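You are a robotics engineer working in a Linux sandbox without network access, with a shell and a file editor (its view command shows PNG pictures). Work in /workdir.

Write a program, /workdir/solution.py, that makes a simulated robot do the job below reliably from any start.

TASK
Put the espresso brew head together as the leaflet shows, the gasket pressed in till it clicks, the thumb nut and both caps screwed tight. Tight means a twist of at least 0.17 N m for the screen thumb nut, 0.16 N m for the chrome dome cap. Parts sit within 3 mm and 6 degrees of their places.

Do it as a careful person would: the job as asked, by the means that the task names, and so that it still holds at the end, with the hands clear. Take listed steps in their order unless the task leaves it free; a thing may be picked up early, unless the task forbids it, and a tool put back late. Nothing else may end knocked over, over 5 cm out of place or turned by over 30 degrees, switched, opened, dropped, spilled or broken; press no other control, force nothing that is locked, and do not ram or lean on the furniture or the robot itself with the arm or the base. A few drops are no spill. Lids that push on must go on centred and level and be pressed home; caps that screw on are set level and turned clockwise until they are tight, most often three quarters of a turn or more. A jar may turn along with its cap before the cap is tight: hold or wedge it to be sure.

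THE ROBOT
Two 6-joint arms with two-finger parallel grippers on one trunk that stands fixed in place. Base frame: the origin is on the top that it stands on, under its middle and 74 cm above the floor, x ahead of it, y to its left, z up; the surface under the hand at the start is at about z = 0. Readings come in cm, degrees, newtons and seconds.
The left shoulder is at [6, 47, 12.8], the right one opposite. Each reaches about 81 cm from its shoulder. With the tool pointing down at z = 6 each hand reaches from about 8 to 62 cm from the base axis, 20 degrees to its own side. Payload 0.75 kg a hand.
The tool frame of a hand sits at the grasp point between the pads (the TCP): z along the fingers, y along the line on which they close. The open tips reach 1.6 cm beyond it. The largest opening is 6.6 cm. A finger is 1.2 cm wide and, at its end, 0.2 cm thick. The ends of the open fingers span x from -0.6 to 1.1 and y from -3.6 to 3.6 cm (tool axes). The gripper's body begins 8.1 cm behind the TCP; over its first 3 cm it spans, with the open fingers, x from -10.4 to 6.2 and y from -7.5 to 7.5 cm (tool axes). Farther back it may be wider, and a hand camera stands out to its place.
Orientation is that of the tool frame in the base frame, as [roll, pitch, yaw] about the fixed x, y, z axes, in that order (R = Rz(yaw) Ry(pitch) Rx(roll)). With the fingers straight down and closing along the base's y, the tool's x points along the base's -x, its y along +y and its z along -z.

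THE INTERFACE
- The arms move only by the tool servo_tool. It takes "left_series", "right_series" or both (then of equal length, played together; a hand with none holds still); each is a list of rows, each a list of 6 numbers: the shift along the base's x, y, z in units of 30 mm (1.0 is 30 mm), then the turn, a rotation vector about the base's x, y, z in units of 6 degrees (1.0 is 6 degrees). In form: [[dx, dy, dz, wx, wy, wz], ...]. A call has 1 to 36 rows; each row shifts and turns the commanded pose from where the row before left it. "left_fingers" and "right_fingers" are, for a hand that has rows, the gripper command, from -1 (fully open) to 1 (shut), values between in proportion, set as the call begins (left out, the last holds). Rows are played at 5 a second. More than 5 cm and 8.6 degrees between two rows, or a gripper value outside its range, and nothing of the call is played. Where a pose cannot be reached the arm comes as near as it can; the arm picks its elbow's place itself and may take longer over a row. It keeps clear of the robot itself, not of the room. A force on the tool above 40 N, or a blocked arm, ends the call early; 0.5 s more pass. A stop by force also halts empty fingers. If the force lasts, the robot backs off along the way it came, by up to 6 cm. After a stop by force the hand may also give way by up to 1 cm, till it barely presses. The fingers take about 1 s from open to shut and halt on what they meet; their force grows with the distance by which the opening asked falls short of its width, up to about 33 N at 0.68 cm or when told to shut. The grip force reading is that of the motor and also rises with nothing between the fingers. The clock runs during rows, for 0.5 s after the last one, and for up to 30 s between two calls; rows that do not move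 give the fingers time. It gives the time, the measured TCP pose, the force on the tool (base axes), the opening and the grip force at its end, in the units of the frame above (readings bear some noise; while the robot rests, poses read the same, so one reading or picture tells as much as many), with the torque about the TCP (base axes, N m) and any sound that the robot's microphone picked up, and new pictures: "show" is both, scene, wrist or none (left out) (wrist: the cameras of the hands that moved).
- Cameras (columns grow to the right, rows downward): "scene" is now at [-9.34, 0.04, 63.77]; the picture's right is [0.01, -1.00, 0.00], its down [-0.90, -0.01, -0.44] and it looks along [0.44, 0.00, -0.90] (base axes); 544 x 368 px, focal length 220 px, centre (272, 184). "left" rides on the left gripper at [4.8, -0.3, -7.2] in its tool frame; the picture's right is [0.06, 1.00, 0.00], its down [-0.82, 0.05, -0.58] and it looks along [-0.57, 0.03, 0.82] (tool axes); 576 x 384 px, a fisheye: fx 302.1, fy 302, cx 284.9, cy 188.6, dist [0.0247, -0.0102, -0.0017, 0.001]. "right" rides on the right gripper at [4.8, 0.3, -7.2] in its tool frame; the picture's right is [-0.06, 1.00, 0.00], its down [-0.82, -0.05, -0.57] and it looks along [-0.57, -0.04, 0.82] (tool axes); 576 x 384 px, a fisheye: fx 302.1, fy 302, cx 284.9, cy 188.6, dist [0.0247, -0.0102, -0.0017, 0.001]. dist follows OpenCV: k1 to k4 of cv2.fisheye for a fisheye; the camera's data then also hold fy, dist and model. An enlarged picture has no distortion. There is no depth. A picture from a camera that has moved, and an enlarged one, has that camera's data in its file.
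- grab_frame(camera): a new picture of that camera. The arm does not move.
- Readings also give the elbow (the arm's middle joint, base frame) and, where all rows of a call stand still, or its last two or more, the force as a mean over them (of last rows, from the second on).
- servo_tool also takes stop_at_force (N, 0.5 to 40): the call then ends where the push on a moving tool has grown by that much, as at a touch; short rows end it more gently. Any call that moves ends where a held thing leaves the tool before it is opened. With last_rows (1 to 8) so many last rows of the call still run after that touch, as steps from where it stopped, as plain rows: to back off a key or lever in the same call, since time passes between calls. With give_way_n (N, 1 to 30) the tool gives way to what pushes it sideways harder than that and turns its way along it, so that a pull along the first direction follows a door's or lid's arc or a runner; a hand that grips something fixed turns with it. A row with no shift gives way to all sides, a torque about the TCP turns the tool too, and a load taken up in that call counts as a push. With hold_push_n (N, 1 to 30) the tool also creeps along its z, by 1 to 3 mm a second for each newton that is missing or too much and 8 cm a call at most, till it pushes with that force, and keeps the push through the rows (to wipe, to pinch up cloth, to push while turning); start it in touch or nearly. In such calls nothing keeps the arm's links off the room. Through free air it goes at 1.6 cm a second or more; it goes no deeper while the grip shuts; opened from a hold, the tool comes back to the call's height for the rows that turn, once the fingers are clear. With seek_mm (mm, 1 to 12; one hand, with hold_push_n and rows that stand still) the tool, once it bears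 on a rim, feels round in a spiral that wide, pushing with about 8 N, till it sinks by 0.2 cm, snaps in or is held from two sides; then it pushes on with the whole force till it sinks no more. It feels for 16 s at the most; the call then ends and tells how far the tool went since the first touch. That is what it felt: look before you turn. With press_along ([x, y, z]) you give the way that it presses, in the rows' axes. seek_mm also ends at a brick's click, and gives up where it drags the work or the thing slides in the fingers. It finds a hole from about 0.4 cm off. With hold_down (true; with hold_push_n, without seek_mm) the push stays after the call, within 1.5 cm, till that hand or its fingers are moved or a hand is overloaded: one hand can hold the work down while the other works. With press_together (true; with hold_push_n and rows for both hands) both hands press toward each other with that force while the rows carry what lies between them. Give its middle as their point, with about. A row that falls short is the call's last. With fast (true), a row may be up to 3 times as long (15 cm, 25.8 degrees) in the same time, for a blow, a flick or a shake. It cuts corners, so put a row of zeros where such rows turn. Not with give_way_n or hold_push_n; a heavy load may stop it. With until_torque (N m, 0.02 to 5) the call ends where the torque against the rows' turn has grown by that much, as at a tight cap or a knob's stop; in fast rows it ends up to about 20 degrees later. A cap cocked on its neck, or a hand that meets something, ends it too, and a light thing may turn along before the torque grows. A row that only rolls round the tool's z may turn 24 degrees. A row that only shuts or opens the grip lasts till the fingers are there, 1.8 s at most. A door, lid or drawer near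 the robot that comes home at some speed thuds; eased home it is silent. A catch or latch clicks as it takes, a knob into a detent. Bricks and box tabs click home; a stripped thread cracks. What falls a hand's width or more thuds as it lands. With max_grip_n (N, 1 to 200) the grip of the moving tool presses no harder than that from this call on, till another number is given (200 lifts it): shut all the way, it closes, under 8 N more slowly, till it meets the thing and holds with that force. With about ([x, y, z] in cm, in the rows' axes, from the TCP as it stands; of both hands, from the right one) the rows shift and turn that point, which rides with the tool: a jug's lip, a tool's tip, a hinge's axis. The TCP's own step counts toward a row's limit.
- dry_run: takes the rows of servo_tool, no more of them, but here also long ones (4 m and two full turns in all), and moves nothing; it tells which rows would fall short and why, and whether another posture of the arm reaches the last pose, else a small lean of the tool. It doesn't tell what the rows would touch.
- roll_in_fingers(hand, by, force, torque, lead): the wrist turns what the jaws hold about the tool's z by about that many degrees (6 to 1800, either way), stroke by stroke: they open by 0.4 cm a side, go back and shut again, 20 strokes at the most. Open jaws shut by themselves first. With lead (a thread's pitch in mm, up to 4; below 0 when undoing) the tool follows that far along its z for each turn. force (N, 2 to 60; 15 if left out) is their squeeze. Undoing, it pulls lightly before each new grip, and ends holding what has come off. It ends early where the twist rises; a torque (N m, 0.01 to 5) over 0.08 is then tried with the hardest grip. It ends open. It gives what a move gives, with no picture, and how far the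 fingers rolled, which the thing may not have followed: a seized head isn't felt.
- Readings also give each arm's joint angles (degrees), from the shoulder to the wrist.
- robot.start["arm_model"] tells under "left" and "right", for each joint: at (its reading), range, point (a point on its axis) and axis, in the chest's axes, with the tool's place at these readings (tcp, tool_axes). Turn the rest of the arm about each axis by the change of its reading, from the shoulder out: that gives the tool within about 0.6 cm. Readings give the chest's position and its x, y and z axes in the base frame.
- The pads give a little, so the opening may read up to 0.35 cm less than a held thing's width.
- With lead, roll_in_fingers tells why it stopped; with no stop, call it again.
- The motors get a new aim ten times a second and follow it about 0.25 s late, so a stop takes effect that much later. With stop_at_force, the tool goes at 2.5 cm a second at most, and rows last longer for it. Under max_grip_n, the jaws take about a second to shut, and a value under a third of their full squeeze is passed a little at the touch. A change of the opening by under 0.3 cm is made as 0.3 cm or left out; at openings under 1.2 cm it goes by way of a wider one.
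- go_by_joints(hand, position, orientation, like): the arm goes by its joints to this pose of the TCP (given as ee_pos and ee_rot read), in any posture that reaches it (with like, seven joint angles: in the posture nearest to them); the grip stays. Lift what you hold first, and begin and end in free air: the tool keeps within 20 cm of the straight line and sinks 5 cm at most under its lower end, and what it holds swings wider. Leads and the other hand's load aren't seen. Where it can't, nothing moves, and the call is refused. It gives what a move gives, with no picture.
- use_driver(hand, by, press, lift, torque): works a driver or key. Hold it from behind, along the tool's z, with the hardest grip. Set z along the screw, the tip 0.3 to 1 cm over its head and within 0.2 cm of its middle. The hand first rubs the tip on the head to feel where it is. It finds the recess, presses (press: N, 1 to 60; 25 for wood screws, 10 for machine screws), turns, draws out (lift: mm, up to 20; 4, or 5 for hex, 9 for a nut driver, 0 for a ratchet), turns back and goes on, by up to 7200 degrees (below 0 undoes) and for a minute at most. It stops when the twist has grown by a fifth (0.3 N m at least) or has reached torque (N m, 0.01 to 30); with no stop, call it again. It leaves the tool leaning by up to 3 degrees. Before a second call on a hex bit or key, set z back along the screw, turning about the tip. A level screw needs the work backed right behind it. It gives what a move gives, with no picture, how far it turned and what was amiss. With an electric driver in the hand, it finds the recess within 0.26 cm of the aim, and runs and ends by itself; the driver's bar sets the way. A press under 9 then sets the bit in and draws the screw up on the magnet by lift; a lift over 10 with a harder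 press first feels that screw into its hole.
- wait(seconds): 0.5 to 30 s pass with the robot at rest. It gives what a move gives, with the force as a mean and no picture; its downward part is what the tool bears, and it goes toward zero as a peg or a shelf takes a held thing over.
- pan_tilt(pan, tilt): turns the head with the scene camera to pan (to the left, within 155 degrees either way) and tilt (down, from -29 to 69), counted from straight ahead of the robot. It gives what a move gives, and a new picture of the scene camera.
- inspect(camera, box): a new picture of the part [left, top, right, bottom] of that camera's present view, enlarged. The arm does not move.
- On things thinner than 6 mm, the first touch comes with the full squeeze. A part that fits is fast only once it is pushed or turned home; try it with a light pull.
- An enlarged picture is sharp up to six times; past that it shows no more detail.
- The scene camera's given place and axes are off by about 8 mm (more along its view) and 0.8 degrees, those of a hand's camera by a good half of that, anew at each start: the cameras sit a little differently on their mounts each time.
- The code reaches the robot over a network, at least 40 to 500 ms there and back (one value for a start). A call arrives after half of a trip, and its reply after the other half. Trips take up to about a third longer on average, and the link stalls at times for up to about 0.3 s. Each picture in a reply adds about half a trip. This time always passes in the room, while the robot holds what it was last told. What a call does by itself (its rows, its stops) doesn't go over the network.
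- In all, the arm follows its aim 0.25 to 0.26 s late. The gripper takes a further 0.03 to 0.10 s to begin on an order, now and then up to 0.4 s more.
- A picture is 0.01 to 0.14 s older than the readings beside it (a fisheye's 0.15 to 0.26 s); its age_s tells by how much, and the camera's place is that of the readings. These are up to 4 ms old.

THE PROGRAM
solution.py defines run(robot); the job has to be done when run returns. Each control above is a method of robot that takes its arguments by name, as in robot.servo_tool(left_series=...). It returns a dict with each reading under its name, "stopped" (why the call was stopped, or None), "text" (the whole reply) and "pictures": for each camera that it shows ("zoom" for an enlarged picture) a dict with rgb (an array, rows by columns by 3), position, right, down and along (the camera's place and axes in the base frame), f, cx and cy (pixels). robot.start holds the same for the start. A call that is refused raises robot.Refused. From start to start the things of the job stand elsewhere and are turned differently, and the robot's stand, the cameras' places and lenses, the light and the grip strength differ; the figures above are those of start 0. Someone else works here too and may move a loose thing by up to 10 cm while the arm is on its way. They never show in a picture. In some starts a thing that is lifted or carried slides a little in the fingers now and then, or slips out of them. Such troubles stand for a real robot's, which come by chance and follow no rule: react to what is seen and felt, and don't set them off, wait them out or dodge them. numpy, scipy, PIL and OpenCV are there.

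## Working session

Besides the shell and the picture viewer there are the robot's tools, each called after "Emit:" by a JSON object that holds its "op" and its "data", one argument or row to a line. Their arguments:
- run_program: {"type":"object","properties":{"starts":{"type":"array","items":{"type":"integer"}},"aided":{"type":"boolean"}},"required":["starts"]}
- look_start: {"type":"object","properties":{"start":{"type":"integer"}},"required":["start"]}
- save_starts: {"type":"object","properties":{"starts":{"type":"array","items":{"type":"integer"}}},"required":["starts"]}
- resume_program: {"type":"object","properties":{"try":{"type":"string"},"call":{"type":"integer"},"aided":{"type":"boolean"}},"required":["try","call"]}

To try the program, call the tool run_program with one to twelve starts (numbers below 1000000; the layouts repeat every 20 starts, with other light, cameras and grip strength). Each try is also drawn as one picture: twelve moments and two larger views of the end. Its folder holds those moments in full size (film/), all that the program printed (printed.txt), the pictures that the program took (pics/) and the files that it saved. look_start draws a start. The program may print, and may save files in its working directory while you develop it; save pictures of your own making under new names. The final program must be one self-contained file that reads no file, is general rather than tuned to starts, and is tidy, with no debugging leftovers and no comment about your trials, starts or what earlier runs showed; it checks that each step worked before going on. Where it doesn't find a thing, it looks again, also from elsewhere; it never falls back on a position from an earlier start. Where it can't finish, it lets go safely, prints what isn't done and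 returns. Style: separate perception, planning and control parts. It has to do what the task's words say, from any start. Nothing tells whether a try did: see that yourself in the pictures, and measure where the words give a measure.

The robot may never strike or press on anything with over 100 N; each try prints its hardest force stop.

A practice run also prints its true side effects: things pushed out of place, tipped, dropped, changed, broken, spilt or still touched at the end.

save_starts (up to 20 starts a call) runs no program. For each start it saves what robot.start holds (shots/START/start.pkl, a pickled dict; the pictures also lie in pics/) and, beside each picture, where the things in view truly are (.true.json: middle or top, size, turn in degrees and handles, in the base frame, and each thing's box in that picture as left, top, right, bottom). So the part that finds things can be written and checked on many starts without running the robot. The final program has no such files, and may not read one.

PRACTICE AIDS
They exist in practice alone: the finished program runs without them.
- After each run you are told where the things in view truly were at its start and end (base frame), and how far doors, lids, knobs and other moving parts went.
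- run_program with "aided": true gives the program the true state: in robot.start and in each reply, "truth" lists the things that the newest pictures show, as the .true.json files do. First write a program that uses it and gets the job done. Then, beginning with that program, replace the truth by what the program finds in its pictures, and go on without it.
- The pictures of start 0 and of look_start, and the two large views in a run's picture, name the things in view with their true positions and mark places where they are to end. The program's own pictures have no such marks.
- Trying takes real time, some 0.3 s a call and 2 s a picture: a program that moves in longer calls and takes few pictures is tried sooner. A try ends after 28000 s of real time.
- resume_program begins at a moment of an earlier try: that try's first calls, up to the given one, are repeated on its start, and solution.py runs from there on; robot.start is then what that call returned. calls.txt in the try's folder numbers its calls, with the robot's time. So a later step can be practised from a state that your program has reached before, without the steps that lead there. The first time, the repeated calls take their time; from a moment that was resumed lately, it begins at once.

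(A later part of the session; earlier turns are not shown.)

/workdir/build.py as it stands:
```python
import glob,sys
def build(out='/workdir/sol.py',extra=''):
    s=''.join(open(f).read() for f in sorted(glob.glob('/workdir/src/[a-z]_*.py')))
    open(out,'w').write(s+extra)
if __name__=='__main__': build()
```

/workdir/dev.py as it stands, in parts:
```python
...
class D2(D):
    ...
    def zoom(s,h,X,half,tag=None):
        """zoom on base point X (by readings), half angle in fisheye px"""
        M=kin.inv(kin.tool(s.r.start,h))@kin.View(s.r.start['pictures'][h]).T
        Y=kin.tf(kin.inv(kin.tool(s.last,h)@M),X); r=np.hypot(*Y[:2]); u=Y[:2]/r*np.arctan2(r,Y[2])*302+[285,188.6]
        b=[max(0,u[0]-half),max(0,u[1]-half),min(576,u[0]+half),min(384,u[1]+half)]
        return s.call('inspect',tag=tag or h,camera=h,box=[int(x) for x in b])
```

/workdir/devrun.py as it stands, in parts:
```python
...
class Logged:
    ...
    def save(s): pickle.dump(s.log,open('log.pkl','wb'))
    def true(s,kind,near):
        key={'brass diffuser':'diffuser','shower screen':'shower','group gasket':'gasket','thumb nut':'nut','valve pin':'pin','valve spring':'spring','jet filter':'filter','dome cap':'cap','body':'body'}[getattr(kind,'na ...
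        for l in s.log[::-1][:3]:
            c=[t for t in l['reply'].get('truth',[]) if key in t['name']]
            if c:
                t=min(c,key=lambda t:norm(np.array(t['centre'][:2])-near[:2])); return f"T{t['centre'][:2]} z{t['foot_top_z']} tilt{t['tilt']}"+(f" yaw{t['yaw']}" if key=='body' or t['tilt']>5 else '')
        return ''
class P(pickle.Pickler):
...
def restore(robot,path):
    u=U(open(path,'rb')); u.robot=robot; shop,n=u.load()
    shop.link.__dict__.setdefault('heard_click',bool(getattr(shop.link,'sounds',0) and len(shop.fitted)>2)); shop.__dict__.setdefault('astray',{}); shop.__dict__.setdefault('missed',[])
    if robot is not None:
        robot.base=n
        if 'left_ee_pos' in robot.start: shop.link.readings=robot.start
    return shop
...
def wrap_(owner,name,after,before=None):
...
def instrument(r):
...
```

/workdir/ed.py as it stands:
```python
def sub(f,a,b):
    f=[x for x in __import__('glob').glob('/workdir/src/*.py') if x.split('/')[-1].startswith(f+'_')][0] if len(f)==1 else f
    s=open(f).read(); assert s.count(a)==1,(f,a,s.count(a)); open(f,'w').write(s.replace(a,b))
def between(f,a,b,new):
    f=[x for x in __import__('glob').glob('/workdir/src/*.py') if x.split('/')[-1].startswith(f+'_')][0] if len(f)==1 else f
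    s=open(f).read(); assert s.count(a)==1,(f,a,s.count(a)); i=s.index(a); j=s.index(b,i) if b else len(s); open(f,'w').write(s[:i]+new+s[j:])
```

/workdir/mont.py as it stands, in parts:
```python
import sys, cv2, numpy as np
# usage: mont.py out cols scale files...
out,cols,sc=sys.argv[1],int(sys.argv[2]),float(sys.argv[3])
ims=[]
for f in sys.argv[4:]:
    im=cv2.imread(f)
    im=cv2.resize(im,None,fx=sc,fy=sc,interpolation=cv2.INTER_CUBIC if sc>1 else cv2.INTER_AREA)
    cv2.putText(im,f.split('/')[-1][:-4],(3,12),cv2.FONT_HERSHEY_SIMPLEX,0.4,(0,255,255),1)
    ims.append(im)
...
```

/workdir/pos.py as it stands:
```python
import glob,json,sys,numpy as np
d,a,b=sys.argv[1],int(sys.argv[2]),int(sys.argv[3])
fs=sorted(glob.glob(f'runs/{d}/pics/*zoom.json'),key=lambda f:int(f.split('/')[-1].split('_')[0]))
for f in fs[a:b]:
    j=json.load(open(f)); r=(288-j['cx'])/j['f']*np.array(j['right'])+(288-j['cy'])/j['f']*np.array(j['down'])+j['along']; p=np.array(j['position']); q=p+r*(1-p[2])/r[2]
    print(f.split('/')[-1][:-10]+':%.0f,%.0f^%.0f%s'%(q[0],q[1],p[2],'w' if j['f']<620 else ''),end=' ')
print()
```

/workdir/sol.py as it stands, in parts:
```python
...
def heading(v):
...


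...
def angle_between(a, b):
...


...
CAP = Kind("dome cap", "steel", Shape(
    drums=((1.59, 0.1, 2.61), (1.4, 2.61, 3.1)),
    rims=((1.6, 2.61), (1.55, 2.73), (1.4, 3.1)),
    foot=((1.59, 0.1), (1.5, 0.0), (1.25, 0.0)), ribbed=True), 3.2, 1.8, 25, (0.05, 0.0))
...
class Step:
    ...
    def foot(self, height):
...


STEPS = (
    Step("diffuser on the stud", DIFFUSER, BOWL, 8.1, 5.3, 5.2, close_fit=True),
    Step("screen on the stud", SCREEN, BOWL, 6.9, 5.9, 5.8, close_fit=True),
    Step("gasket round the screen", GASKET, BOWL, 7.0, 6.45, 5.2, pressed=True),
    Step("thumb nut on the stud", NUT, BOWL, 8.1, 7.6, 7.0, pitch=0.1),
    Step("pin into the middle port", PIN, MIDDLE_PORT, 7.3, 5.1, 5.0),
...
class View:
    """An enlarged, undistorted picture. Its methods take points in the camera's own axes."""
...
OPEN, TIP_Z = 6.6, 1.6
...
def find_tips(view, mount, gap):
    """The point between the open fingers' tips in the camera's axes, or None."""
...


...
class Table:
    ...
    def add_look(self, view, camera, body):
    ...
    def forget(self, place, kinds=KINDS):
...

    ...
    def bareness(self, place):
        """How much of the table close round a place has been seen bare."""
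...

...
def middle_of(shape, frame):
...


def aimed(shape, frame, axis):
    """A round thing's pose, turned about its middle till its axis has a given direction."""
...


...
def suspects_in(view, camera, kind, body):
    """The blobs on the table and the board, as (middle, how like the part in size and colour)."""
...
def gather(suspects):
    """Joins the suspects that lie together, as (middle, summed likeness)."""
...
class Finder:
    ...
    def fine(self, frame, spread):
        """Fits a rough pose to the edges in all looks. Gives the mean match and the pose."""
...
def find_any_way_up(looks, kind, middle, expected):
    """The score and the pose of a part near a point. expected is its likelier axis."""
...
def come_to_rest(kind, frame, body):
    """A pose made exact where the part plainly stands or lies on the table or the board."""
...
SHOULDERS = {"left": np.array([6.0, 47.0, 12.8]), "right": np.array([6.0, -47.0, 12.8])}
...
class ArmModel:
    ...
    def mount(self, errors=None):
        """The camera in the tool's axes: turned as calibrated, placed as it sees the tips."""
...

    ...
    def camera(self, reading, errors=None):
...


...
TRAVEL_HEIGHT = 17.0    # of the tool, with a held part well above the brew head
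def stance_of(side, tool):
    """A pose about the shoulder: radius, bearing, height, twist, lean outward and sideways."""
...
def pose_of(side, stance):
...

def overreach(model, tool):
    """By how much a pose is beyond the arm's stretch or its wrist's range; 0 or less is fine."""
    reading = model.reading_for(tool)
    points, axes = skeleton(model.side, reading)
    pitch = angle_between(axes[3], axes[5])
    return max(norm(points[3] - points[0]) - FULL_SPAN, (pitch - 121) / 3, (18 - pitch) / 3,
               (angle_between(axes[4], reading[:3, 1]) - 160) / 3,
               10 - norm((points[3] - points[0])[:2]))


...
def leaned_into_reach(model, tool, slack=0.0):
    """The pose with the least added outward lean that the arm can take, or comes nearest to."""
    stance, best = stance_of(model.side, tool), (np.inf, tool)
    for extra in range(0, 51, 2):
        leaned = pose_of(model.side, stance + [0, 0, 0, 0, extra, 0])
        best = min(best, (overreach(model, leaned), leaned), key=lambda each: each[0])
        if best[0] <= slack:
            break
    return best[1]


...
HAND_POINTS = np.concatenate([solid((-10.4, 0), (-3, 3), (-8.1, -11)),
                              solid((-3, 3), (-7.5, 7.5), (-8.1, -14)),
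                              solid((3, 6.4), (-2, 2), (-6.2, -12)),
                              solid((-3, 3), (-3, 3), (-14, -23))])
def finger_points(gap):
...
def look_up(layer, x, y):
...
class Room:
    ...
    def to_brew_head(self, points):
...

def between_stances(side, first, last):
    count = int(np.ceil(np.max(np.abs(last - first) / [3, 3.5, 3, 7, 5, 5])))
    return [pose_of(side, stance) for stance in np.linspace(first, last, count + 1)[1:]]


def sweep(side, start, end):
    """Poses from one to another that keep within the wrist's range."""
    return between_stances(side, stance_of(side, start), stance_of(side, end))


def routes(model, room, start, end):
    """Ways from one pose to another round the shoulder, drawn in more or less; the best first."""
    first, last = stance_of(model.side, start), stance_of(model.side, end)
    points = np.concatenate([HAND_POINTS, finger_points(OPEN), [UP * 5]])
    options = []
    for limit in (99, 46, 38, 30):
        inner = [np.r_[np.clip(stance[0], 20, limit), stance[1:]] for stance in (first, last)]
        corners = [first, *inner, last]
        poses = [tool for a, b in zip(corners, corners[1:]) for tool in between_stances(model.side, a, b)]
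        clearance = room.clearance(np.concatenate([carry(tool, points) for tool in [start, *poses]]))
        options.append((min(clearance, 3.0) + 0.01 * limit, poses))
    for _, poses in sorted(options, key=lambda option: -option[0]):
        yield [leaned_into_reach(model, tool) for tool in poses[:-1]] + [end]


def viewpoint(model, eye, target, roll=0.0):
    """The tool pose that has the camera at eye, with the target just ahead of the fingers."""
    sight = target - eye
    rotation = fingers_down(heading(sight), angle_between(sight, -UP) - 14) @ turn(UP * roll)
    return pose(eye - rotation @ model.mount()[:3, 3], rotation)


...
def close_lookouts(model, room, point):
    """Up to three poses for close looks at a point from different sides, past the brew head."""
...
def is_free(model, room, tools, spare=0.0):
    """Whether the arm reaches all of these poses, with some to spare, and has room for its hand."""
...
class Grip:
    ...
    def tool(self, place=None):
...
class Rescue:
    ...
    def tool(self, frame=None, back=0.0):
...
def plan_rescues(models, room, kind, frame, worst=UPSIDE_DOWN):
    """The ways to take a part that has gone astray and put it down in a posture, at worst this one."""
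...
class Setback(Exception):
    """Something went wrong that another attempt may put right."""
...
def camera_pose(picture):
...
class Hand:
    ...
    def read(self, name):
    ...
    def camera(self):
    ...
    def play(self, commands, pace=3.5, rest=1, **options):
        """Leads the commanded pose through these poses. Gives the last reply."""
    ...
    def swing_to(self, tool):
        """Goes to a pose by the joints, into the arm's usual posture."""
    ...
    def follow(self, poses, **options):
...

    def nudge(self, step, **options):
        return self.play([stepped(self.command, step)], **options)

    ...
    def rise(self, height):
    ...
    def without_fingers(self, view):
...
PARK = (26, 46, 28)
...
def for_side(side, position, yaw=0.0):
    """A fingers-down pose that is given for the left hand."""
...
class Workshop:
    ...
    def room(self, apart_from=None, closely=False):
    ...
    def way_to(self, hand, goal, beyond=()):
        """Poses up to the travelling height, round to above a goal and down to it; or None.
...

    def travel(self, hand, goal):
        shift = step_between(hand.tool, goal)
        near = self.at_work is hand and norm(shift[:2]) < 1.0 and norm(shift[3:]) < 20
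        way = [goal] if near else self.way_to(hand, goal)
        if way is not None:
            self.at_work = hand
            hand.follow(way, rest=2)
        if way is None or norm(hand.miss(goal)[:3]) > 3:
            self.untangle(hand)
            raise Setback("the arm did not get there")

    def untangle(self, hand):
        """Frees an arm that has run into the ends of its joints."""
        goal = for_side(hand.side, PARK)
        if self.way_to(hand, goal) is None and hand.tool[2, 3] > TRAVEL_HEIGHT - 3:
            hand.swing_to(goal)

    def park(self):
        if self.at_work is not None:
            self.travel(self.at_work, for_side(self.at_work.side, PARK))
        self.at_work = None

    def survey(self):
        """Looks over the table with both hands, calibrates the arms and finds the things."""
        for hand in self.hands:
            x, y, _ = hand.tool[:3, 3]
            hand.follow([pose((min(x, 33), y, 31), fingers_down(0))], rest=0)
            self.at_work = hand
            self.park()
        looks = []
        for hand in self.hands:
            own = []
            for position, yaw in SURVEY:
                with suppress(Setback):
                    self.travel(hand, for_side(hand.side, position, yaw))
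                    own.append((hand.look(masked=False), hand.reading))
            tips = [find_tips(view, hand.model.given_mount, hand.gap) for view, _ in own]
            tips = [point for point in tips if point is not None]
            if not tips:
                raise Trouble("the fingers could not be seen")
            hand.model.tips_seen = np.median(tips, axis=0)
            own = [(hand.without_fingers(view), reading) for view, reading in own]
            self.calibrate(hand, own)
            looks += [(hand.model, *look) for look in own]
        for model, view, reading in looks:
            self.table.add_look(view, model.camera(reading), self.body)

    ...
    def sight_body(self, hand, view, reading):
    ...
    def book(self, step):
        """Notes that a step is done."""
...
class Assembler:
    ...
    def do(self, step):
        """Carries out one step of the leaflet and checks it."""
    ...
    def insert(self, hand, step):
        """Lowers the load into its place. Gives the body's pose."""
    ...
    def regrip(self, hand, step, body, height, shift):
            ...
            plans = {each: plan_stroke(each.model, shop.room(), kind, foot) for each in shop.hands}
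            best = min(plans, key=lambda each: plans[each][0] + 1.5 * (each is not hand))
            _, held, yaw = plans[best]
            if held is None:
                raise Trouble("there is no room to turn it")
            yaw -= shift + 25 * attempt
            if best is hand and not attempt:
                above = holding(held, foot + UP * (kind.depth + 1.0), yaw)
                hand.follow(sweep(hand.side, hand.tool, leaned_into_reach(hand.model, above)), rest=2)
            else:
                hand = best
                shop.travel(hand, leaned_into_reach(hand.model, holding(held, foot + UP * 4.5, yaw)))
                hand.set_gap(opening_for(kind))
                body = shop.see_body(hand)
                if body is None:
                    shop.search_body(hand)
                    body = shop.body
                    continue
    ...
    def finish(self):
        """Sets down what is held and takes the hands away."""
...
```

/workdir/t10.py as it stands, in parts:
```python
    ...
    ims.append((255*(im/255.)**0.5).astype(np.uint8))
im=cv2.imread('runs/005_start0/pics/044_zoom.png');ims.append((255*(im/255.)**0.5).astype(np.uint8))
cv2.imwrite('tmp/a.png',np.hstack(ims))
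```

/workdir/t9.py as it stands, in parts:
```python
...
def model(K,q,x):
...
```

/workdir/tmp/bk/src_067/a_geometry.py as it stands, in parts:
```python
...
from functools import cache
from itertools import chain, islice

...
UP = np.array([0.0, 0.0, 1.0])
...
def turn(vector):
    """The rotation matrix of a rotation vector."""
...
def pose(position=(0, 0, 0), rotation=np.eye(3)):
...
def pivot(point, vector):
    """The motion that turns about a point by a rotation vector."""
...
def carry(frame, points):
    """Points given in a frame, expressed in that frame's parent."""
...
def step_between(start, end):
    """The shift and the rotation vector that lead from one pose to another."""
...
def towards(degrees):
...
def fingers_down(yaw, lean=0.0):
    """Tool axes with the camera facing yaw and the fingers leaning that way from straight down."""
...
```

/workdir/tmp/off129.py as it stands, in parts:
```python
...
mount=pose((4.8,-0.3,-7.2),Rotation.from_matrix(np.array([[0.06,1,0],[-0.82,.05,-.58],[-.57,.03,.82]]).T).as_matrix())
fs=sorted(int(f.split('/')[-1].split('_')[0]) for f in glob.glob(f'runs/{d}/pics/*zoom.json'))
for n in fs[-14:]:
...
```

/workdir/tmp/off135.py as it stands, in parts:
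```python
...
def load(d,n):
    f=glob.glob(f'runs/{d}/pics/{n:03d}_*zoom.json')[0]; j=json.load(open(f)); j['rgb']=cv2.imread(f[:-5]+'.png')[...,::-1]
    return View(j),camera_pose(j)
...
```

```bash
cd /workdir && grep -n "sweep(" src/*.py; cat > /tmp/e.py <<'EOF'
from ed import *
sub('g','''def overreach(model, tool):
    """By how much a pose is beyond the arm's stretch or its wrist's range; 0 or less is fine."""''',
'''def overreach(model, tool, most_twist=160):
    """By how much a pose is beyond the arm's stretch or its wrist's range; 0 or less is fine."""''')
sub('g','''reading[:3, 1]) - 160) / 3,''','''reading[:3, 1]) - most_twist) / 3,''')
sub('g','''        best = min(best, (overreach(model, leaned), leaned), key=lambda each: each[0])''',
'''        best = min(best, (overreach(model, leaned, most_twist=180), leaned), key=lambda each: each[0])''')
between('g','def between_stances(','def viewpoint(','''def between_stances(side, first, last):
    count = int(np.ceil(np.max(np.abs(last - first) / [3, 3.5, 3, 7, 5, 5])))
    return [pose_of(side, stance) for stance in np.linspace(first, last, count + 1)[1:]]


def sweep(model, start, end):
    """Poses from one to another that keep within the wrist's range and the arm's stretch."""
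    poses = between_stances(model.side, stance_of(model.side, start), stance_of(model.side, end))
    return [leaned_into_reach(model, tool) for tool in poses]


def routes(model, room, start, end):
    """Ways from one pose to another round the shoulder, drawn in more or less; the best first."""
    first, last = stance_of(model.side, start), stance_of(model.side, end)
    points = np.concatenate([HAND_POINTS, finger_points(OPEN), [UP * 5]])
    options = []
    for limit in (99, 46, 38, 30):
        inner = [np.r_[np.clip(stance[0], 20, limit), stance[1:]] for stance in (first, last)]
        corners = [first, *inner, last]
        poses = [tool for a, b in zip(corners, corners[1:]) for tool in between_stances(model.side, a, b)]
        clearance = room.clearance(np.concatenate([carry(tool, points) for tool in [start, *poses]]))
        options.append((min(clearance, 3.0) + 0.01 * limit, poses))
    for _, poses in sorted(options, key=lambda option: -option[0]):
        yield [leaned_into_reach(model, tool) for tool in poses[:-1]] + [end]


''')
sub('h','''    def nudge(self, step, **options):''','''    def is_near(self, goal):
        miss = self.miss(goal)
        return norm(miss[:3]) < 3 and norm(miss[3:]) < 25

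    def unwind(self):
        """Turns the wrist back from the end of its range."""
        twist = self.read("joint angles")[-1] * np.sign(SHOULDERS[self.side][1])
        if abs(twist) > 140:
            self.play([self.command @ pose(UP * 0, turn(UP * (twist - 120 * np.sign(twist))))])

    def nudge(self, step, **options):''')
between('i','    def travel(self, hand, goal):','    def park(self):','''    def travel(self, hand, goal):
        for _ in range(2):
            shift = step_between(hand.tool, goal)
            near = self.at_work is hand and norm(shift[:2]) < 1.0 and norm(shift[3:]) < 20
            way = [goal] if near else self.way_to(hand, goal)
            if way is not None:
                self.at_work = hand
                hand.follow(way, rest=2)
                if hand.is_near(goal):
                    return
            self.untangle(hand)
        raise Setback("the arm did not get there")

    def untangle(self, hand):
        """Frees an arm that has run into the ends of its joints."""
        if hand.tool[2, 3] < TRAVEL_HEIGHT - 1:
            hand.rise(TRAVEL_HEIGHT - hand.tool[2, 3])
        hand.unwind()
        goal = for_side(hand.side, PARK)
        if self.way_to(hand, goal) is None:
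            drawn_in = stance_of(hand.side, hand.tool)
            drawn_in[[0, 2]] = min(drawn_in[0], 38), PARK[2]
            hand.follow(sweep(hand.model, hand.tool, pose_of(hand.side, drawn_in)))
            if hand.tool[2, 3] > TRAVEL_HEIGHT - 3:
                hand.swing_to(goal)

''')
sub('i','''            hand.follow([pose((min(x, 33), y, 31), fingers_down(0))], rest=0)
''','''            hand.follow(sweep(hand.model, hand.tool, pose((min(x, 33), y, 31), fingers_down(0))), rest=0)
''')
sub('j','''                hand.follow(sweep(hand.side, hand.tool, leaned_into_reach(hand.model, above)), rest=2)
''','''                way = sweep(hand.model, hand.tool, above)
                hand.follow(way, rest=2)
                if not hand.is_near(way[-1]):
                    continue
''')
EOF
python3 /tmp/e.py && python3 build.py && sed -n 1,105p src/a_geometry.py | grep -n -A6 "^def pose\|^def fingers_down\|^def step_between"
```

```text
src/g_plan.py:144:def sweep(side, start, end):
src/j_job.py:397:                hand.follow(sweep(hand.side, hand.tool, leaned_into_reach(hand.model, above)), rest=2)
39:def pose(position=(0, 0, 0), rotation=np.eye(3)):
40-    result = np.eye(4)
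41-    result[:3, :3], result[:3, 3] = rotation, position
42-    return result
43-
44-
45-def pivot(point, vector):
--
56:def step_between(start, end):
57-    """The shift and the rotation vector that lead from one pose to another."""
58-    return np.r_[end[:3, 3] - start[:3, 3], turn_of(end[:3, :3] @ start[:3, :3].T)]
59-
60-
61-def stepped(start, step):
62-    return pose(start[:3, 3] + step[:3], turn(step[3:]) @ start[:3, :3])
--
99:def fingers_down(yaw, lean=0.0):
100-    """Tool axes with the camera facing yaw and the fingers leaning that way from straight down."""
101-    return turn(UP * yaw) @ turn([0, -lean, 0]) @ np.diag([-1.0, 1.0, -1.0])
102-
103-
104-def box_corners(xs, ys, zs):
105-    return np.array([[x, y, z] for x in xs for y in ys for z in zs], float)
```

Emit:
{"op": "save_starts", "data": {
  "starts": [135]
}}

```text
shots/135: start.pkl, pics/000_scene.true.json, pics/000_right.true.json, pics/000_left.true.json
```

```bash
cd /workdir && sed -i 's/pose(UP \* 0, turn(UP \* (twist - 120 \* np.sign(twist))))/pose(rotation=turn(UP * (twist - 120 * np.sign(twist))))/' src/h_control.py && python3 build.py && cat > rebuild.py <<'EOF'
"""rebuilds the workshop's state of a plain run from its pictures"""
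import json,glob,sys,pickle,types
import devrun
from sol import *
np.set_printoptions(precision=2,suppress=True,linewidth=200)
def load(d,n):
    f=glob.glob(f'runs/{d}/pics/{n:03d}_*zoom.json')[0]; j=json.load(open(f)); j['rgb']=cv2.imread(f[:-5]+'.png')[...,::-1]
    return View(j),camera_pose(j)
def numbers(d): return sorted(int(f.split('/')[-1].split('_')[0]) for f in glob.glob(f'runs/{d}/pics/*zoom.json'))
def rebuild(d,more=()):
    start=pickle.load(open(f"shots/{d.split('start')[1]}/start.pkl",'rb'))
    r=devrun.Logged(types.SimpleNamespace(start=start,Refused=Exception))
    shop=Workshop(r); ns=numbers(d); looks=[]
    for k,hand in enumerate(shop.hands):
        def get(n,masked=True):
            v,c=load(d,n); return (hand.without_fingers(v) if masked else v),c@inv(hand.model.given_mount)
        own=[get(n,False) for n in ns[8*k:8*k+4]]
        hand.model.tips_seen=np.median([t for t in (find_tips(v,hand.model.given_mount,hand.gap) for v,_ in own) if t is not None],axis=0)
        own=[(hand.without_fingers(v),x) for v,x in own]
        for v,x in [get(n) for n in ns[8*k+4:8*k+8]]+own: shop.sight_body(hand,v,x)
        looks+=[(hand.model,*l) for l in own]
    for m,v,x in looks: shop.table.add_look(v,m.camera(x),shop.body)
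    return shop
def look(shop,d,n,side):
    hand=shop.hands[list(SHOULDERS).index(side)]; v,c=load(d,n)
    return hand.without_fingers(v),hand.model.camera(c@inv(hand.model.given_mount))
EOF
cat > tmp/off135b.py <<'EOF'
from rebuild import *
d='067_start135'; shop=rebuild(d); print(shop.body[:3,3],heading(shop.body[:3,0]),len(shop.sightings))
for s in STEPS[:8]: shop.book(s)
shop.table.spots=[]
for n in (950,955,960,966,971,976,981,996,1002,1007,1013): shop.table.add_look(*look(shop,d,n,'right'),shop.body)
shop.table.forget(np.array([52.6,-21,0]),[CAP])
devrun.P(open('tmp/ck135.pkl','wb')).dump((shop,953))
seen=[]
for n in (1019,1024,1029):
    v,c=look(shop,d,n,'right'); seen+=suspects_in(v,c,CAP,shop.body)
print([(p.round(1).tolist(),round(l,2),round(shop.table.bareness(p),2)) for p,l in gather(seen)])
room=shop.room(); p=np.array([52.6,-21,1.1])
for m in shop.models: print(m.side,[stance_of(m.side,x) for x in close_lookouts(m,room,p)])
print('\n'.join('%d '%x+''.join('#' if look_up(room.to_leaflet,np.array(x),np.array(y))<0 else '.' if look_up(room.to_clutter,np.array(x),np.array(y))>0 else 'o' for y in range(0,-45,-1)) for x in range(64,47,-1)))
EOF
python3 tmp/off135b.py
```

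```text
[21.77 -4.25  0.  ] -125.49666432459566 13
[([52.9, -21.4, 1.1], np.float64(1.66), np.float64(1.0)), ([86.9, -20.1, 1.1], np.float64(0.61), np.float64(0.0)), ([58.2, -16.3, 1.1], np.float64(0.73), np.float64(0.0)), ([80.6, -39.0, 1.1], np.float64(0.32), np.float64(0.0)), ([84.1, -39.8, 1.1], np.float64(0.28), np.float64(0.0)), ([84.7, -24.5, 1.1], np.float64(0.22), np.float64(0.0))]
left []
right []
64 #########################....................
63 #########################....................
62 #########################....................
61 #########################....................
60 #########################....................
59 #########################....................
58 #########################....................
57 #########################....................
56 ########################.....................
55 ###############..............................
54 ########.....................................
53 .............................................
52 .............................................
51 .............................................
50 .............................................
49 .............................................
48 .............................................
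```

```bash
cd /workdir && cat > /tmp/e.py <<'EOF'
from ed import *
between('g','def close_lookouts(','# Leans of the fingers','''def close_lookouts(model, room, point):
    """Up to three poses for close looks at a point from different sides, past the brew head.

    Where there is no room right over the point, the hand leans in from the shoulder's side.
    """
    bearing, options = heading(point - SHOULDERS[model.side]), []
    for twist in (0, 100, -100, 50, -50, 150, -150):
        for lean, height in product((0, 15, 30), (8, 11, 14)):
            tool = pose(point + UP * height - 1.5 * towards(bearing + twist), fingers_down(bearing + twist))
            tool = leaned_into_reach(model, pivot(point, lean * towards(bearing - 90)) @ tool)
            if is_free(model, room, [tool]) and room.clearance(carry(tool, finger_points(OPEN))) > 1:
                sight = np.linspace(point, (tool @ model.mount())[:3, 3], 20)[2:]
                options.append(((room.to_brew_head(sight) < 0.5, lean), tool))
                break
    return [tool for _, tool in sorted(options, key=lambda option: option[0])[:3]]


''')
EOF
python3 /tmp/e.py; grep -n "import" src/a_geometry.py; sed -i 's/from itertools import chain, islice/from itertools import chain, islice, product/' src/a_geometry.py; python3 build.py
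cat > tmp/off135c.py <<'EOF'
from rebuild import *
import time
d='067_start135'; shop=devrun.restore(None,'tmp/ck135.pkl')
room=shop.room(); p=np.array([52.6,-21,1.1])
for m in shop.models:
    t=time.time(); print(m.side,[stance_of(m.side,x) for x in close_lookouts(m,room,p)],time.time()-t)
hand=shop.hands[1]
looks=[]
for n in (997,1014):
    v,c=load(d,n); looks.append((v,hand.model.camera(c@inv(hand.model.given_mount))))
s,f=find_any_way_up(looks,CAP,p,UP); f=come_to_rest(CAP,f,shop.body); print(s,middle_of(CAP.shape,f),f[:3,2])
room=shop.room(closely=True)
rs=sorted(plan_rescues(shop.models,room,CAP,f),key=lambda r:r.cost); print(len(rs))
for r in rs[:5]: print(r.cost,r.model.side,r.posture,r.width,stance_of(r.model.side,r.tool()))
# all axis directions, at several places along the leaflet's foot
for place in ((52.6,-21),(52.5,-14),(51.5,-6),(51,2),(50.5,10)):
    out=[]
    for yaw in range(0,360,30):
        g=come_to_rest(CAP,aimed(CAP.shape,pose((*place,1.6-CAP.shape.height/2)),towards(yaw)),shop.body)
        out.append(len(list(plan_rescues(shop.models,room,CAP,g))))
    print(place,look_up(room.to_leaflet,*np.array(place)),out,[len(close_lookouts(m,room,np.r_[place,1.1])) for m in shop.models])
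EOF
python3 tmp/off135c.py
```

```text
6:import heapq
7:from contextlib import suppress
8:from dataclasses import dataclass, replace
9:from functools import cache
10:from itertools import chain, islice
12:import cv2
13:import numpy as np
14:from numpy.linalg import inv, norm
15:from scipy.optimize import least_squares, linear_sum_assignment
16:from scipy.spatial.transform import Rotation
left [array([ 75.64, -55.58,   9.88,   0.  ,  60.  ,   0.  ]), array([ 75.68, -56.7 ,  13.35, 101.12,  61.99,   0.59]), array([  75.68,  -54.46,   13.35, -101.12,   61.99,   -0.59])] 3.7972252368927
right [array([49.84, 29.16,  8.44,  0.  , 15.  , -0.  ]), array([ 51.56,  27.52,   8.89, 101.64,  14.99,   0.43]), array([  51.56,   30.8 ,    8.89, -101.64,   14.99,   -0.43])] 0.182661771774292
1.6107609150051305 [ 52.45 -21.24   1.6 ] [-0.52 -0.86  0.  ]
26
2.803720330546068 right 0 3.18 [  51.82   28.19    2.43 -149.41   34.43   20.36]
2.9632075160007343 right 0 3.18 [52.01 28.32  2.65 30.46 41.37 24.34]
3.720344942597274 right 0 3.18 [  51.87   28.23    2.5  -149.44   31.     18.31]
4.053490000050887 right 0 3.18 [51.95 28.28  2.6  30.5  44.8  26.4 ]
4.861472036525571 right 0 3.18 [  51.77   28.16    2.36 -149.38   37.86   22.42]
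(52.6, -21) 3.0 [28, 15, 17, 19, 27, 46, 34, 19, 24, 26, 24, 42] [3, 3]
(52.5, -14) 2.0 [27, 15, 4, 19, 22, 34, 33, 17, 13, 19, 20, 29] [3, 3]
(51.5, -6) 3.0 [39, 18, 5, 16, 15, 34, 47, 21, 12, 17, 13, 29] [3, 3]
(51, 2) 2.0 [37, 21, 0, 0, 7, 24, 45, 35, 6, 0, 0, 12] [3, 3]
(50.5, 10) 1.0 [28, 0, 0, 0, 0, 20, 34, 32, 0, 0, 0, 0] [3, 3]
```

```bash
cd /workdir && python3 - <<'EOF'
import json
for t in json.load(open('shots/135/pics/000_scene.true.json')):
    if isinstance(t,dict): print(t.get('name'),t.get('centre',t.get('middle')))
EOF
python3 pos.py 067_start135 80 104; P=runs/067_start135/pics; ls $P | grep zoom.png | sed 's/_zoom.png//' | sort -n | awk '$1>=540 && $1<=760' | tr '\n' ' '
```

```text
486:19,-4^23 487:18,-10^23w 504:17,-11^20w 505:18,-7^20 510:47,-28^15w 511:49,-29^15 515:49,-28^12 522:49,-28^10 529:45,-27^30w 534:48,-27^30w 539:46,-24^30w 545:31,-31^17 550:31,-32^17 556:31,-31^17 561:39,-35^17 567:39,-35^17 573:39,-35^17 578:38,-36^16w 579:39,-35^16 582:39,-34^13 590:38,-34^10 597:37,-37^30w 602:40,-37^30w 607:38,-33^30w 
545 550 556 561 567 573 578 579 582 590 597 602 607 612 617 624 630 633 642 659 664 669 674 679 686 692 695 707 712 717 723 728 734 740 744 754 
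```

```bash
cd /workdir && P=runs/067_start135/pics; python3 mont.py /tmp/m.png 6 0.37 $(for n in 510 515 522 529 534 539 561 578 590 597 612 633 642 659 695 707 744 754; do ls $P/${n}_*zoom.png; done)
```

```text
(no output)
```

View /tmp/m.png

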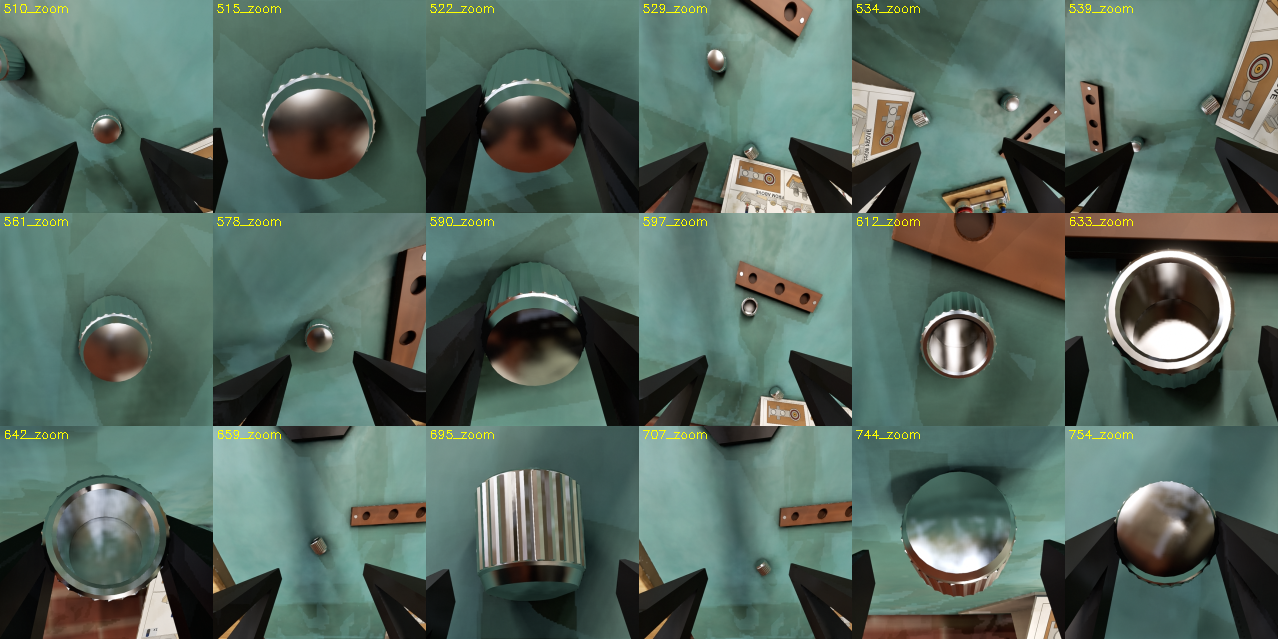

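```bash
cd /workdir && cat > /tmp/e.py <<'EOF'
from ed import *
sub('g','''            if is_free(model, room, [tool]) and room.clearance(carry(tool, finger_points(OPEN))) > 1:
                sight''','''            clear = room.clearance(carry(tool, finger_points(OPEN))) > 1
            if clear and angle_between(tool[:3, 2], -UP) < 51 and is_free(model, room, [tool]):
                sight''')
EOF
python3 /tmp/e.py; python3 build.py; cat > tmp/mk129.py <<'EOF'
from rebuild import *
d='067_start129'; shop=rebuild(d); print(shop.body[:3,3],heading(shop.body[:3,0]),len(shop.sightings))
for s in STEPS[:8]: shop.book(s)
shop.table.spots=[]; shop.body=pose((33.0,3.2,0),turn(UP*5))
devrun.P(open('tmp/ck129.pkl','wb')).dump((shop,714))
EOF
cat > solution.py <<'EOF'
import sys; sys.path.insert(0,'/workdir')
from devrun import *
def run(robot):
    r=Logged(robot); instrument(r)
    try:
        shop=restore(r,'/workdir/tmp/ck135.pkl'); shop.at_work=shop.hands[1]
        for h in shop.hands: h.command=h.reading
        shop.astray[CAP]=pose((52.9,-21.4,0)); shop.missed+=[np.array([52.9,-21.4,0])]*2
        a=Assembler(shop); a.do(STEPS[8]); a.finish(); print('dev done')
    except Exception: print('CRASH',traceback.format_exc())
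    finally: r.save()
EOF
```

```text
(no output)
```

Emit:
{"op": "save_starts", "data": {
  "starts": [129]
}}

```text
shots/129: start.pkl, pics/000_scene.true.json, pics/000_right.true.json, pics/000_left.true.json
```

Emit:
{"op": "resume_program", "data": {
  "try": "067_start135",
  "call": 950
}}

```text
start 135: the program ran to its end; ended at 2087 s after 187 calls; force stops 0; side effects: none; picture: runs/073_start135/film.png
truly, at the start (base frame, cm): brew head body middle [21.9, -4.3, 4.1], turned -125.0 degrees; brass diffuser middle [43.9, -0.3, 0.8], turned -84.0 degrees; shower screen middle [31.0, 31.5, 0.6], turned 75.0 degrees; brass valve pin middle [30.8, -37.2, 2.0], turned -66.0 degrees; valve spring middle [47.2, -9.8, 1.2], turned 58.0 degrees; blue jet filter middle [37.2, -25.9, 2.0], turned 45.0 degrees; group gasket middle [44.3, 15.6, 0.8], turned 147.0 degrees; screen thumb nut middle [24.8, 21.5, 0.7], turned 96.0 degrees; chrome dome cap middle [48.0, -28.7, 1.7], turned -147.0 degrees; chrome dome cap middle [38.4, -34.8, 1.7], turned -9.0 degrees; leaflet middle [63.1, -2.5, 13.3], turned -82.0 degrees
truly, at the end (base frame, cm): brew head body middle [21.8, -4.1, 4.1], turned -124.0 degrees; shower screen middle [24.8, 0.5, 6.4], turned 37.0 degrees; brass valve pin middle [20.5, -5.9, 7.0], turned -7.0 degrees; blue jet filter middle [17.3, -10.7, 7.0], turned 84.0 degrees; group gasket middle [24.8, 0.5, 6.0], turned 43.0 degrees; screen thumb nut middle [24.8, 0.5, 7.7], turned 96.0 degrees; chrome dome cap middle [17.3, -10.7, 8.3], turned -63.0 degrees; chrome dome cap middle [20.5, -5.9, 8.3], turned 10.0 degrees
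== CK 8 call 953 t 1724.7 cpu 1
STEP 8 cap on the end port
  969 suspects False [[53.0, -21.0], [58.0, -16.0]]
  985 examine [ 52.84 -21.14   1.1 ] 1.56 [ 52.35 -21.3    1.75] tilt 90 yaw -121  cpu 16
  985 TRACKED dome cap [ 52.35 -21.3    1.6 ] tilt 90 yaw -121
 987 grab right dome cap cost 1.1 width 3.2 -> posture 0 stance [  51.7    28.19    2.44 -149.56   34.48   20.27] cpu 18
  991 stray 0.54 [ 52.3  -21.62   1.86] tilt 88 yaw -122 
  994 stray 0.52 [ 52.26 -21.63   1.91] tilt 87 yaw -122 
 999 grabbed None gap 3.1
  1002 load 0.53 gap 3.1 top [-0.65  0.02  0.59] axis [-42.7  -0.4] foot [ 47.18 -20.95   3.  ] 
  1009 lowered left 0.77 miss [-0.02 -0.05] push 5.4
 1012 PUT DOWN right [ 45.73 -21.22   7.04]
  1027 suspects False [[48.0, -21.0], [29.0, -25.0], [30.0, -36.0]]
  1043 examine [ 47.76 -20.81   1.1 ] 1.83 [ 47.55 -20.87   1.66] tilt 1 yaw 178  cpu 32
  1043 TRACKED dome cap [ 47.55 -20.87   1.55] tilt 0 yaw 45
 1044 take right dome cap [ 47.55 -20.87   0.  ]  twist 60 lean 0 cost 0.7
  1049 part 0.72 [ 47.54 -20.88   0.12] 
  1052 part 0.75 [ 47.53 -20.87   0.13] 
  1060 load 0.79 gap 3.12 top [ 0.1  -0.   -0.33] axis [-0.6  0.3] foot [ 47.53 -20.91   0.13] 
  1063 load 0.75 gap 3.08 top [ 0.1  -0.   -0.32] axis [-0.6  1. ] foot [ 17.4  -10.78  11.17] 
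  1064 body [0.83 0.82] [111, 626] [21.64 -4.25 -0.1 ] yaw -124.3 tilt 0.3 
  1076 lowered left 0.33 miss [-0.03  0.01] push 3.1
  1078 stroke 153/154 right False twist 0.05 F [-0.9, -3.3, 5.8] gap 3.04
  1084 onbody 0.74 [-0.03  0.02 -0.15] at 7.04 tilt 1.1 
  1089 stroke 273/273 right False twist 0.03 F [1.6, 0.4, 0.1] gap 3.04
  1094 onbody 0.81 [-0.06  0.07 -0.12] at 6.92 tilt 1.5 
  1100 stroke 273/273 right False twist 0.02 F [0.5, 1.1, 5.0] gap 3.04
  1106 onbody 0.82 [ 0.    0.14 -0.14] at 6.80 tilt 1.2 
  1111 stroke 272/273 right False twist 0.05 F [0.3, 2.6, 3.5] gap 3.04
  1116 onbody 0.78 [-0.01  0.03 -0.11] at 6.69 tilt 0.9 
  1122 stroke 96/273 right True twist -0.21 F [-1.8, -1.5, 1.8] gap 3.04
  1128 tighten 0.30 target 0.29 [0.14, 0.25, 0.27, 0.28, 0.3, 0.3] gap 3.04
  1132 body NONE [0.98 0.47] [117, 470] 
  1137 body [0.88 0.7 ] [153, 1296] [21.62 -4.21 -0.16] yaw -124.4 tilt 0.1 
  1138 onbody 0.79 [-0.    0.01 -0.05] at 6.60 tilt 0.5 
dev done
```

```bash
cd /workdir && python3 tmp/mk129.py; cat > solution.py <<'EOF'
import sys; sys.path.insert(0,'/workdir')
from devrun import *
def run(robot):
    r=Logged(robot); instrument(r)
    wrap_(Workshop,'untangle',lambda o,w,h:print('  %d untangled'%r.n,h.tool[:3,3],h.read('joint angles')))
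    try:
        shop=restore(r,'/workdir/tmp/ck129.pkl'); shop.at_work=shop.hands[0]
        for h in shop.hands: h.command=h.reading
        shop.astray[CAP]=shop.body@pose(STEPS[8].foot(STEPS[8].let_go))
        a=Assembler(shop); a.do(STEPS[8]); a.finish(); print('dev done')
    except Exception: print('CRASH',traceback.format_exc())
    finally: r.save()
EOF
```

```text
[33.24  1.72  0.  ] 2.163066648529117 12
```

Emit:
{"op": "resume_program", "data": {
  "try": "067_start129",
  "call": 714
}}

```text
start 129: the program ran to its end; ended at 1345 s after 65 calls; force stops 0; side effects: none; picture: runs/074_start129/film.png
truly, at the start (base frame, cm): brew head body middle [33.2, 1.8, 4.1], turned 2.0 degrees; brass diffuser middle [17.2, 21.2, 0.8], turned -33.0 degrees; shower screen middle [25.2, 25.4, 0.6], turned -83.0 degrees; brass valve pin middle [28.5, -9.4, 2.0], turned 37.0 degrees; valve spring middle [42.0, -10.3, 1.2], turned 39.0 degrees; blue jet filter middle [40.9, -32.7, 2.0], turned 130.0 degrees; group gasket middle [13.6, 1.3, 0.8], turned -156.0 degrees; screen thumb nut middle [39.7, 22.5, 0.7], turned -98.0 degrees; chrome dome cap middle [30.1, -31.4, 1.7], turned -54.0 degrees; chrome dome cap middle [45.9, -20.4, 1.7], turned -36.0 degrees; leaflet middle [61.5, 5.6, 13.3], turned -95.0 degrees
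truly, at the end (base frame, cm): brew head body middle [33.0, 3.2, 4.1], turned 5.0 degrees; shower screen middle [27.6, 2.8, 6.4], turned -81.0 degrees; group gasket middle [27.6, 2.8, 6.0], turned -140.0 degrees; screen thumb nut middle [27.6, 2.8, 7.7], turned -79.0 degrees; chrome dome cap middle [35.2, 3.4, 8.3], turned 3.0 degrees; chrome dome cap middle [41.0, 3.9, 8.3], turned 166.0 degrees
== CK 8 call 714 t 1249.4 cpu 0
STEP 8 cap on the end port
  719 body [0.97 0.63] [105, 1115] [33.17  3.13 -0.02] yaw 4.7 tilt 0.3 
  720 onbody 0.72 [-0.05  0.   -0.24] at 6.85 tilt 0.6 
  725 body [0.81 0.6 ] [101, 1036] [33.23  3.14 -0.05] yaw 4.6 tilt 0.3 
  726 onbody 0.75 [-0.   -0.03 -0.29] at 6.85 tilt 0.7 
  731 body [0.84 0.68] [132, 1285] [33.13  3.16 -0.07] yaw 4.7 tilt 0.4 
  732 onbody 0.70 [ 0.05  0.04 -0.22] at 6.85 tilt 1.1 
  736 body NONE [0.76 0.48] [89, 502] 
  743 body NONE [0.82 0.45] [90, 516] 
  750 body NONE [0.87 0.5 ] [90, 676] 
  757 body [0.98 0.53] [93, 717] [33.13  3.13 -0.01] yaw 4.6 tilt 0.2 
  762 onbody 0.82 [-0.08  0.12 -0.52] at 7.10 tilt 1.0 
  768 stroke 22/154 left True twist -0.17 F [-0.2, 0.2, -0.2] gap 3.04
  773 tighten 0.31 target 0.29 [0.18, 0.2, 0.27, 0.31, 0.31] gap 3.04
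  776 body [0.95 0.52] [85, 793] [33.1   3.19 -0.01] yaw 4.7 tilt 0.3 
  777 onbody 0.79 [-0.05 -0.01 -0.09] at 6.60 tilt 0.3 
dev done
```

```bash
cd /workdir && cat > solution.py <<'EOF'
import sys; sys.path.insert(0,'/workdir')
from devrun import *
def run(robot):
    r=Logged(robot); instrument(r)
    try:
        if 'pictures' in robot.start and robot.start['pictures'] and robot.start['time_s']<1:
            shop=Workshop(r); shop.survey(); shop.park(); print('survey ok',shop.body[:3,3],len(shop.sightings),[h.read('joint angles') for h in shop.hands]); return
        shop=restore(r,'/workdir/tmp/ck129.pkl'); h=shop.at_work=shop.hands[0]
        for x in shop.hands: x.command=x.reading
        print(h.tool[:3,3],h.read('joint angles'))
        old=shop.way_to; shop.way_to=lambda *a:None
        for n in ('rise','unwind','follow','swing_to'): wrap_(Hand,n,lambda o,h,*a,n=n,**k:print(n,h.tool[:3,3],h.read('joint angles')))
        shop.untangle(h); shop.way_to=old; shop.park(); print('dev done')
    except Exception: print('CRASH',traceback.format_exc())
    finally: r.save()
EOF
```

```text
(no output)
```

Emit:
{"op": "resume_program", "data": {
  "try": "067_start129",
  "call": 714
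}}

```text
start 129: the program ran to its end; ended at 1261 s after 6 calls; force stops 0; side effects: none; picture: runs/075_start129/film.png
truly, at the start (base frame, cm): brew head body middle [33.2, 1.8, 4.1], turned 2.0 degrees; brass diffuser middle [17.2, 21.2, 0.8], turned -33.0 degrees; shower screen middle [25.2, 25.4, 0.6], turned -83.0 degrees; brass valve pin middle [28.5, -9.4, 2.0], turned 37.0 degrees; valve spring middle [42.0, -10.3, 1.2], turned 39.0 degrees; blue jet filter middle [40.9, -32.7, 2.0], turned 130.0 degrees; group gasket middle [13.6, 1.3, 0.8], turned -156.0 degrees; screen thumb nut middle [39.7, 22.5, 0.7], turned -98.0 degrees; chrome dome cap middle [30.1, -31.4, 1.7], turned -54.0 degrees; chrome dome cap middle [45.9, -20.4, 1.7], turned -36.0 degrees; leaflet middle [61.5, 5.6, 13.3], turned -95.0 degrees
truly, at the end (base frame, cm): brew head body middle [33.0, 3.2, 4.1], turned 5.0 degrees; shower screen middle [27.6, 2.8, 6.4], turned -81.0 degrees; group gasket middle [27.6, 2.8, 6.0], turned -140.0 degrees; screen thumb nut middle [27.6, 2.8, 7.7], turned -79.0 degrees; chrome dome cap middle [35.2, 3.4, 8.3], turned 3.0 degrees; chrome dome cap middle [41.0, 3.9, 8.3], turned -159.0 degrees
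[40.26  3.07 11.95] [51.6, 48.1, 0.0, 35.3, 1.3, 97.4, -175.3]
follow [40.36  2.85 15.44] [51.6, 44.4, 0.0, 35.6, 1.4, 96.3, -175.3]
follow [40.34  2.8  17.33] [51.6, 42.5, 0.0, 35.6, 1.5, 95.9, -175.3]
rise [40.34  2.8  17.33] [51.6, 42.5, 0.0, 35.6, 1.5, 95.9, -175.3]
unwind [40.4   2.95 18.17] [52.0, 42.6, 0.0, 33.8, 0.1, 97.4, -119.8]
follow [29.52 16.53 27.86] [52.4, 3.0, 0.0, 76.8, -1.0, 95.0, -120.0]
swing_to [25.73 45.31 27.51] [3.2, -28.5, 0.0, 107.6, -0.2, 101.4, 3.0]
follow [25.77 46.05 27.88] [3.3, -28.2, 0.0, 106.6, -2.6, 102.4, 3.6]
dev done
```

Emit:
{"op": "run_program", "data": {
  "starts": [133]
}}

```text
start 133: the program ran to its end; ended at 94 s after 58 calls; force stops 0; side effects: none; picture: runs/076_start133/film.png
truly, at the start (base frame, cm): brew head body middle [27.2, -17.6, 4.1], turned -174.0 degrees; brass diffuser middle [22.0, 5.7, 0.8], turned 26.0 degrees; shower screen middle [35.0, -5.1, 0.6], turned 19.0 degrees; brass valve pin middle [27.1, -44.0, 2.0], turned 141.0 degrees; valve spring middle [1.1, -27.6, 1.2], turned 56.0 degrees; blue jet filter middle [30.7, -29.9, 2.0], turned -179.0 degrees; group gasket middle [25.7, 21.0, 0.8], turned -123.0 degrees; screen thumb nut middle [6.2, 23.5, 0.7], turned 28.0 degrees; chrome dome cap middle [18.8, -0.6, 1.7], turned -20.0 degrees; chrome dome cap middle [25.0, -34.2, 1.7], turned -65.0 degrees; leaflet middle [54.3, -14.4, 13.3], turned -95.0 degrees
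truly, at the end (base frame, cm): brew head body middle [27.2, -17.6, 4.1], turned -174.0 degrees; brass diffuser middle [22.0, 5.7, 0.8], turned 26.0 degrees; shower screen middle [35.0, -5.1, 0.6], turned 19.0 degrees; brass valve pin middle [27.1, -44.0, 2.0], turned 141.0 degrees; valve spring middle [1.1, -27.6, 1.2], turned 56.0 degrees; blue jet filter middle [30.7, -29.9, 2.0], turned -179.0 degrees; group gasket middle [25.7, 21.0, 0.8], turned -123.0 degrees; screen thumb nut middle [6.2, 23.5, 0.7], turned 28.0 degrees; chrome dome cap middle [18.8, -0.6, 1.7], turned -20.0 degrees; chrome dome cap middle [25.0, -34.2, 1.7], turned -65.0 degrees
survey ok [ 27.52 -17.51   0.  ] 13 [[1.6, -30.4, 0.0, 106.4, 0.2, 104.0, 5.8], [4.0, -28.0, 0.0, 105.1, -2.5, 103.0, 3.7]]
```

```bash
cd /workdir && awk 'length>110 {print FILENAME": "FNR}' src/*.py; python3 tmp/lint.py | grep -v 'unused local'; python3 build.py && cp sol.py solution.py && mkdir -p tmp/bk && cp -r src tmp/bk/src_077 && wc -l solution.py
```

```text
2695 solution.py
```

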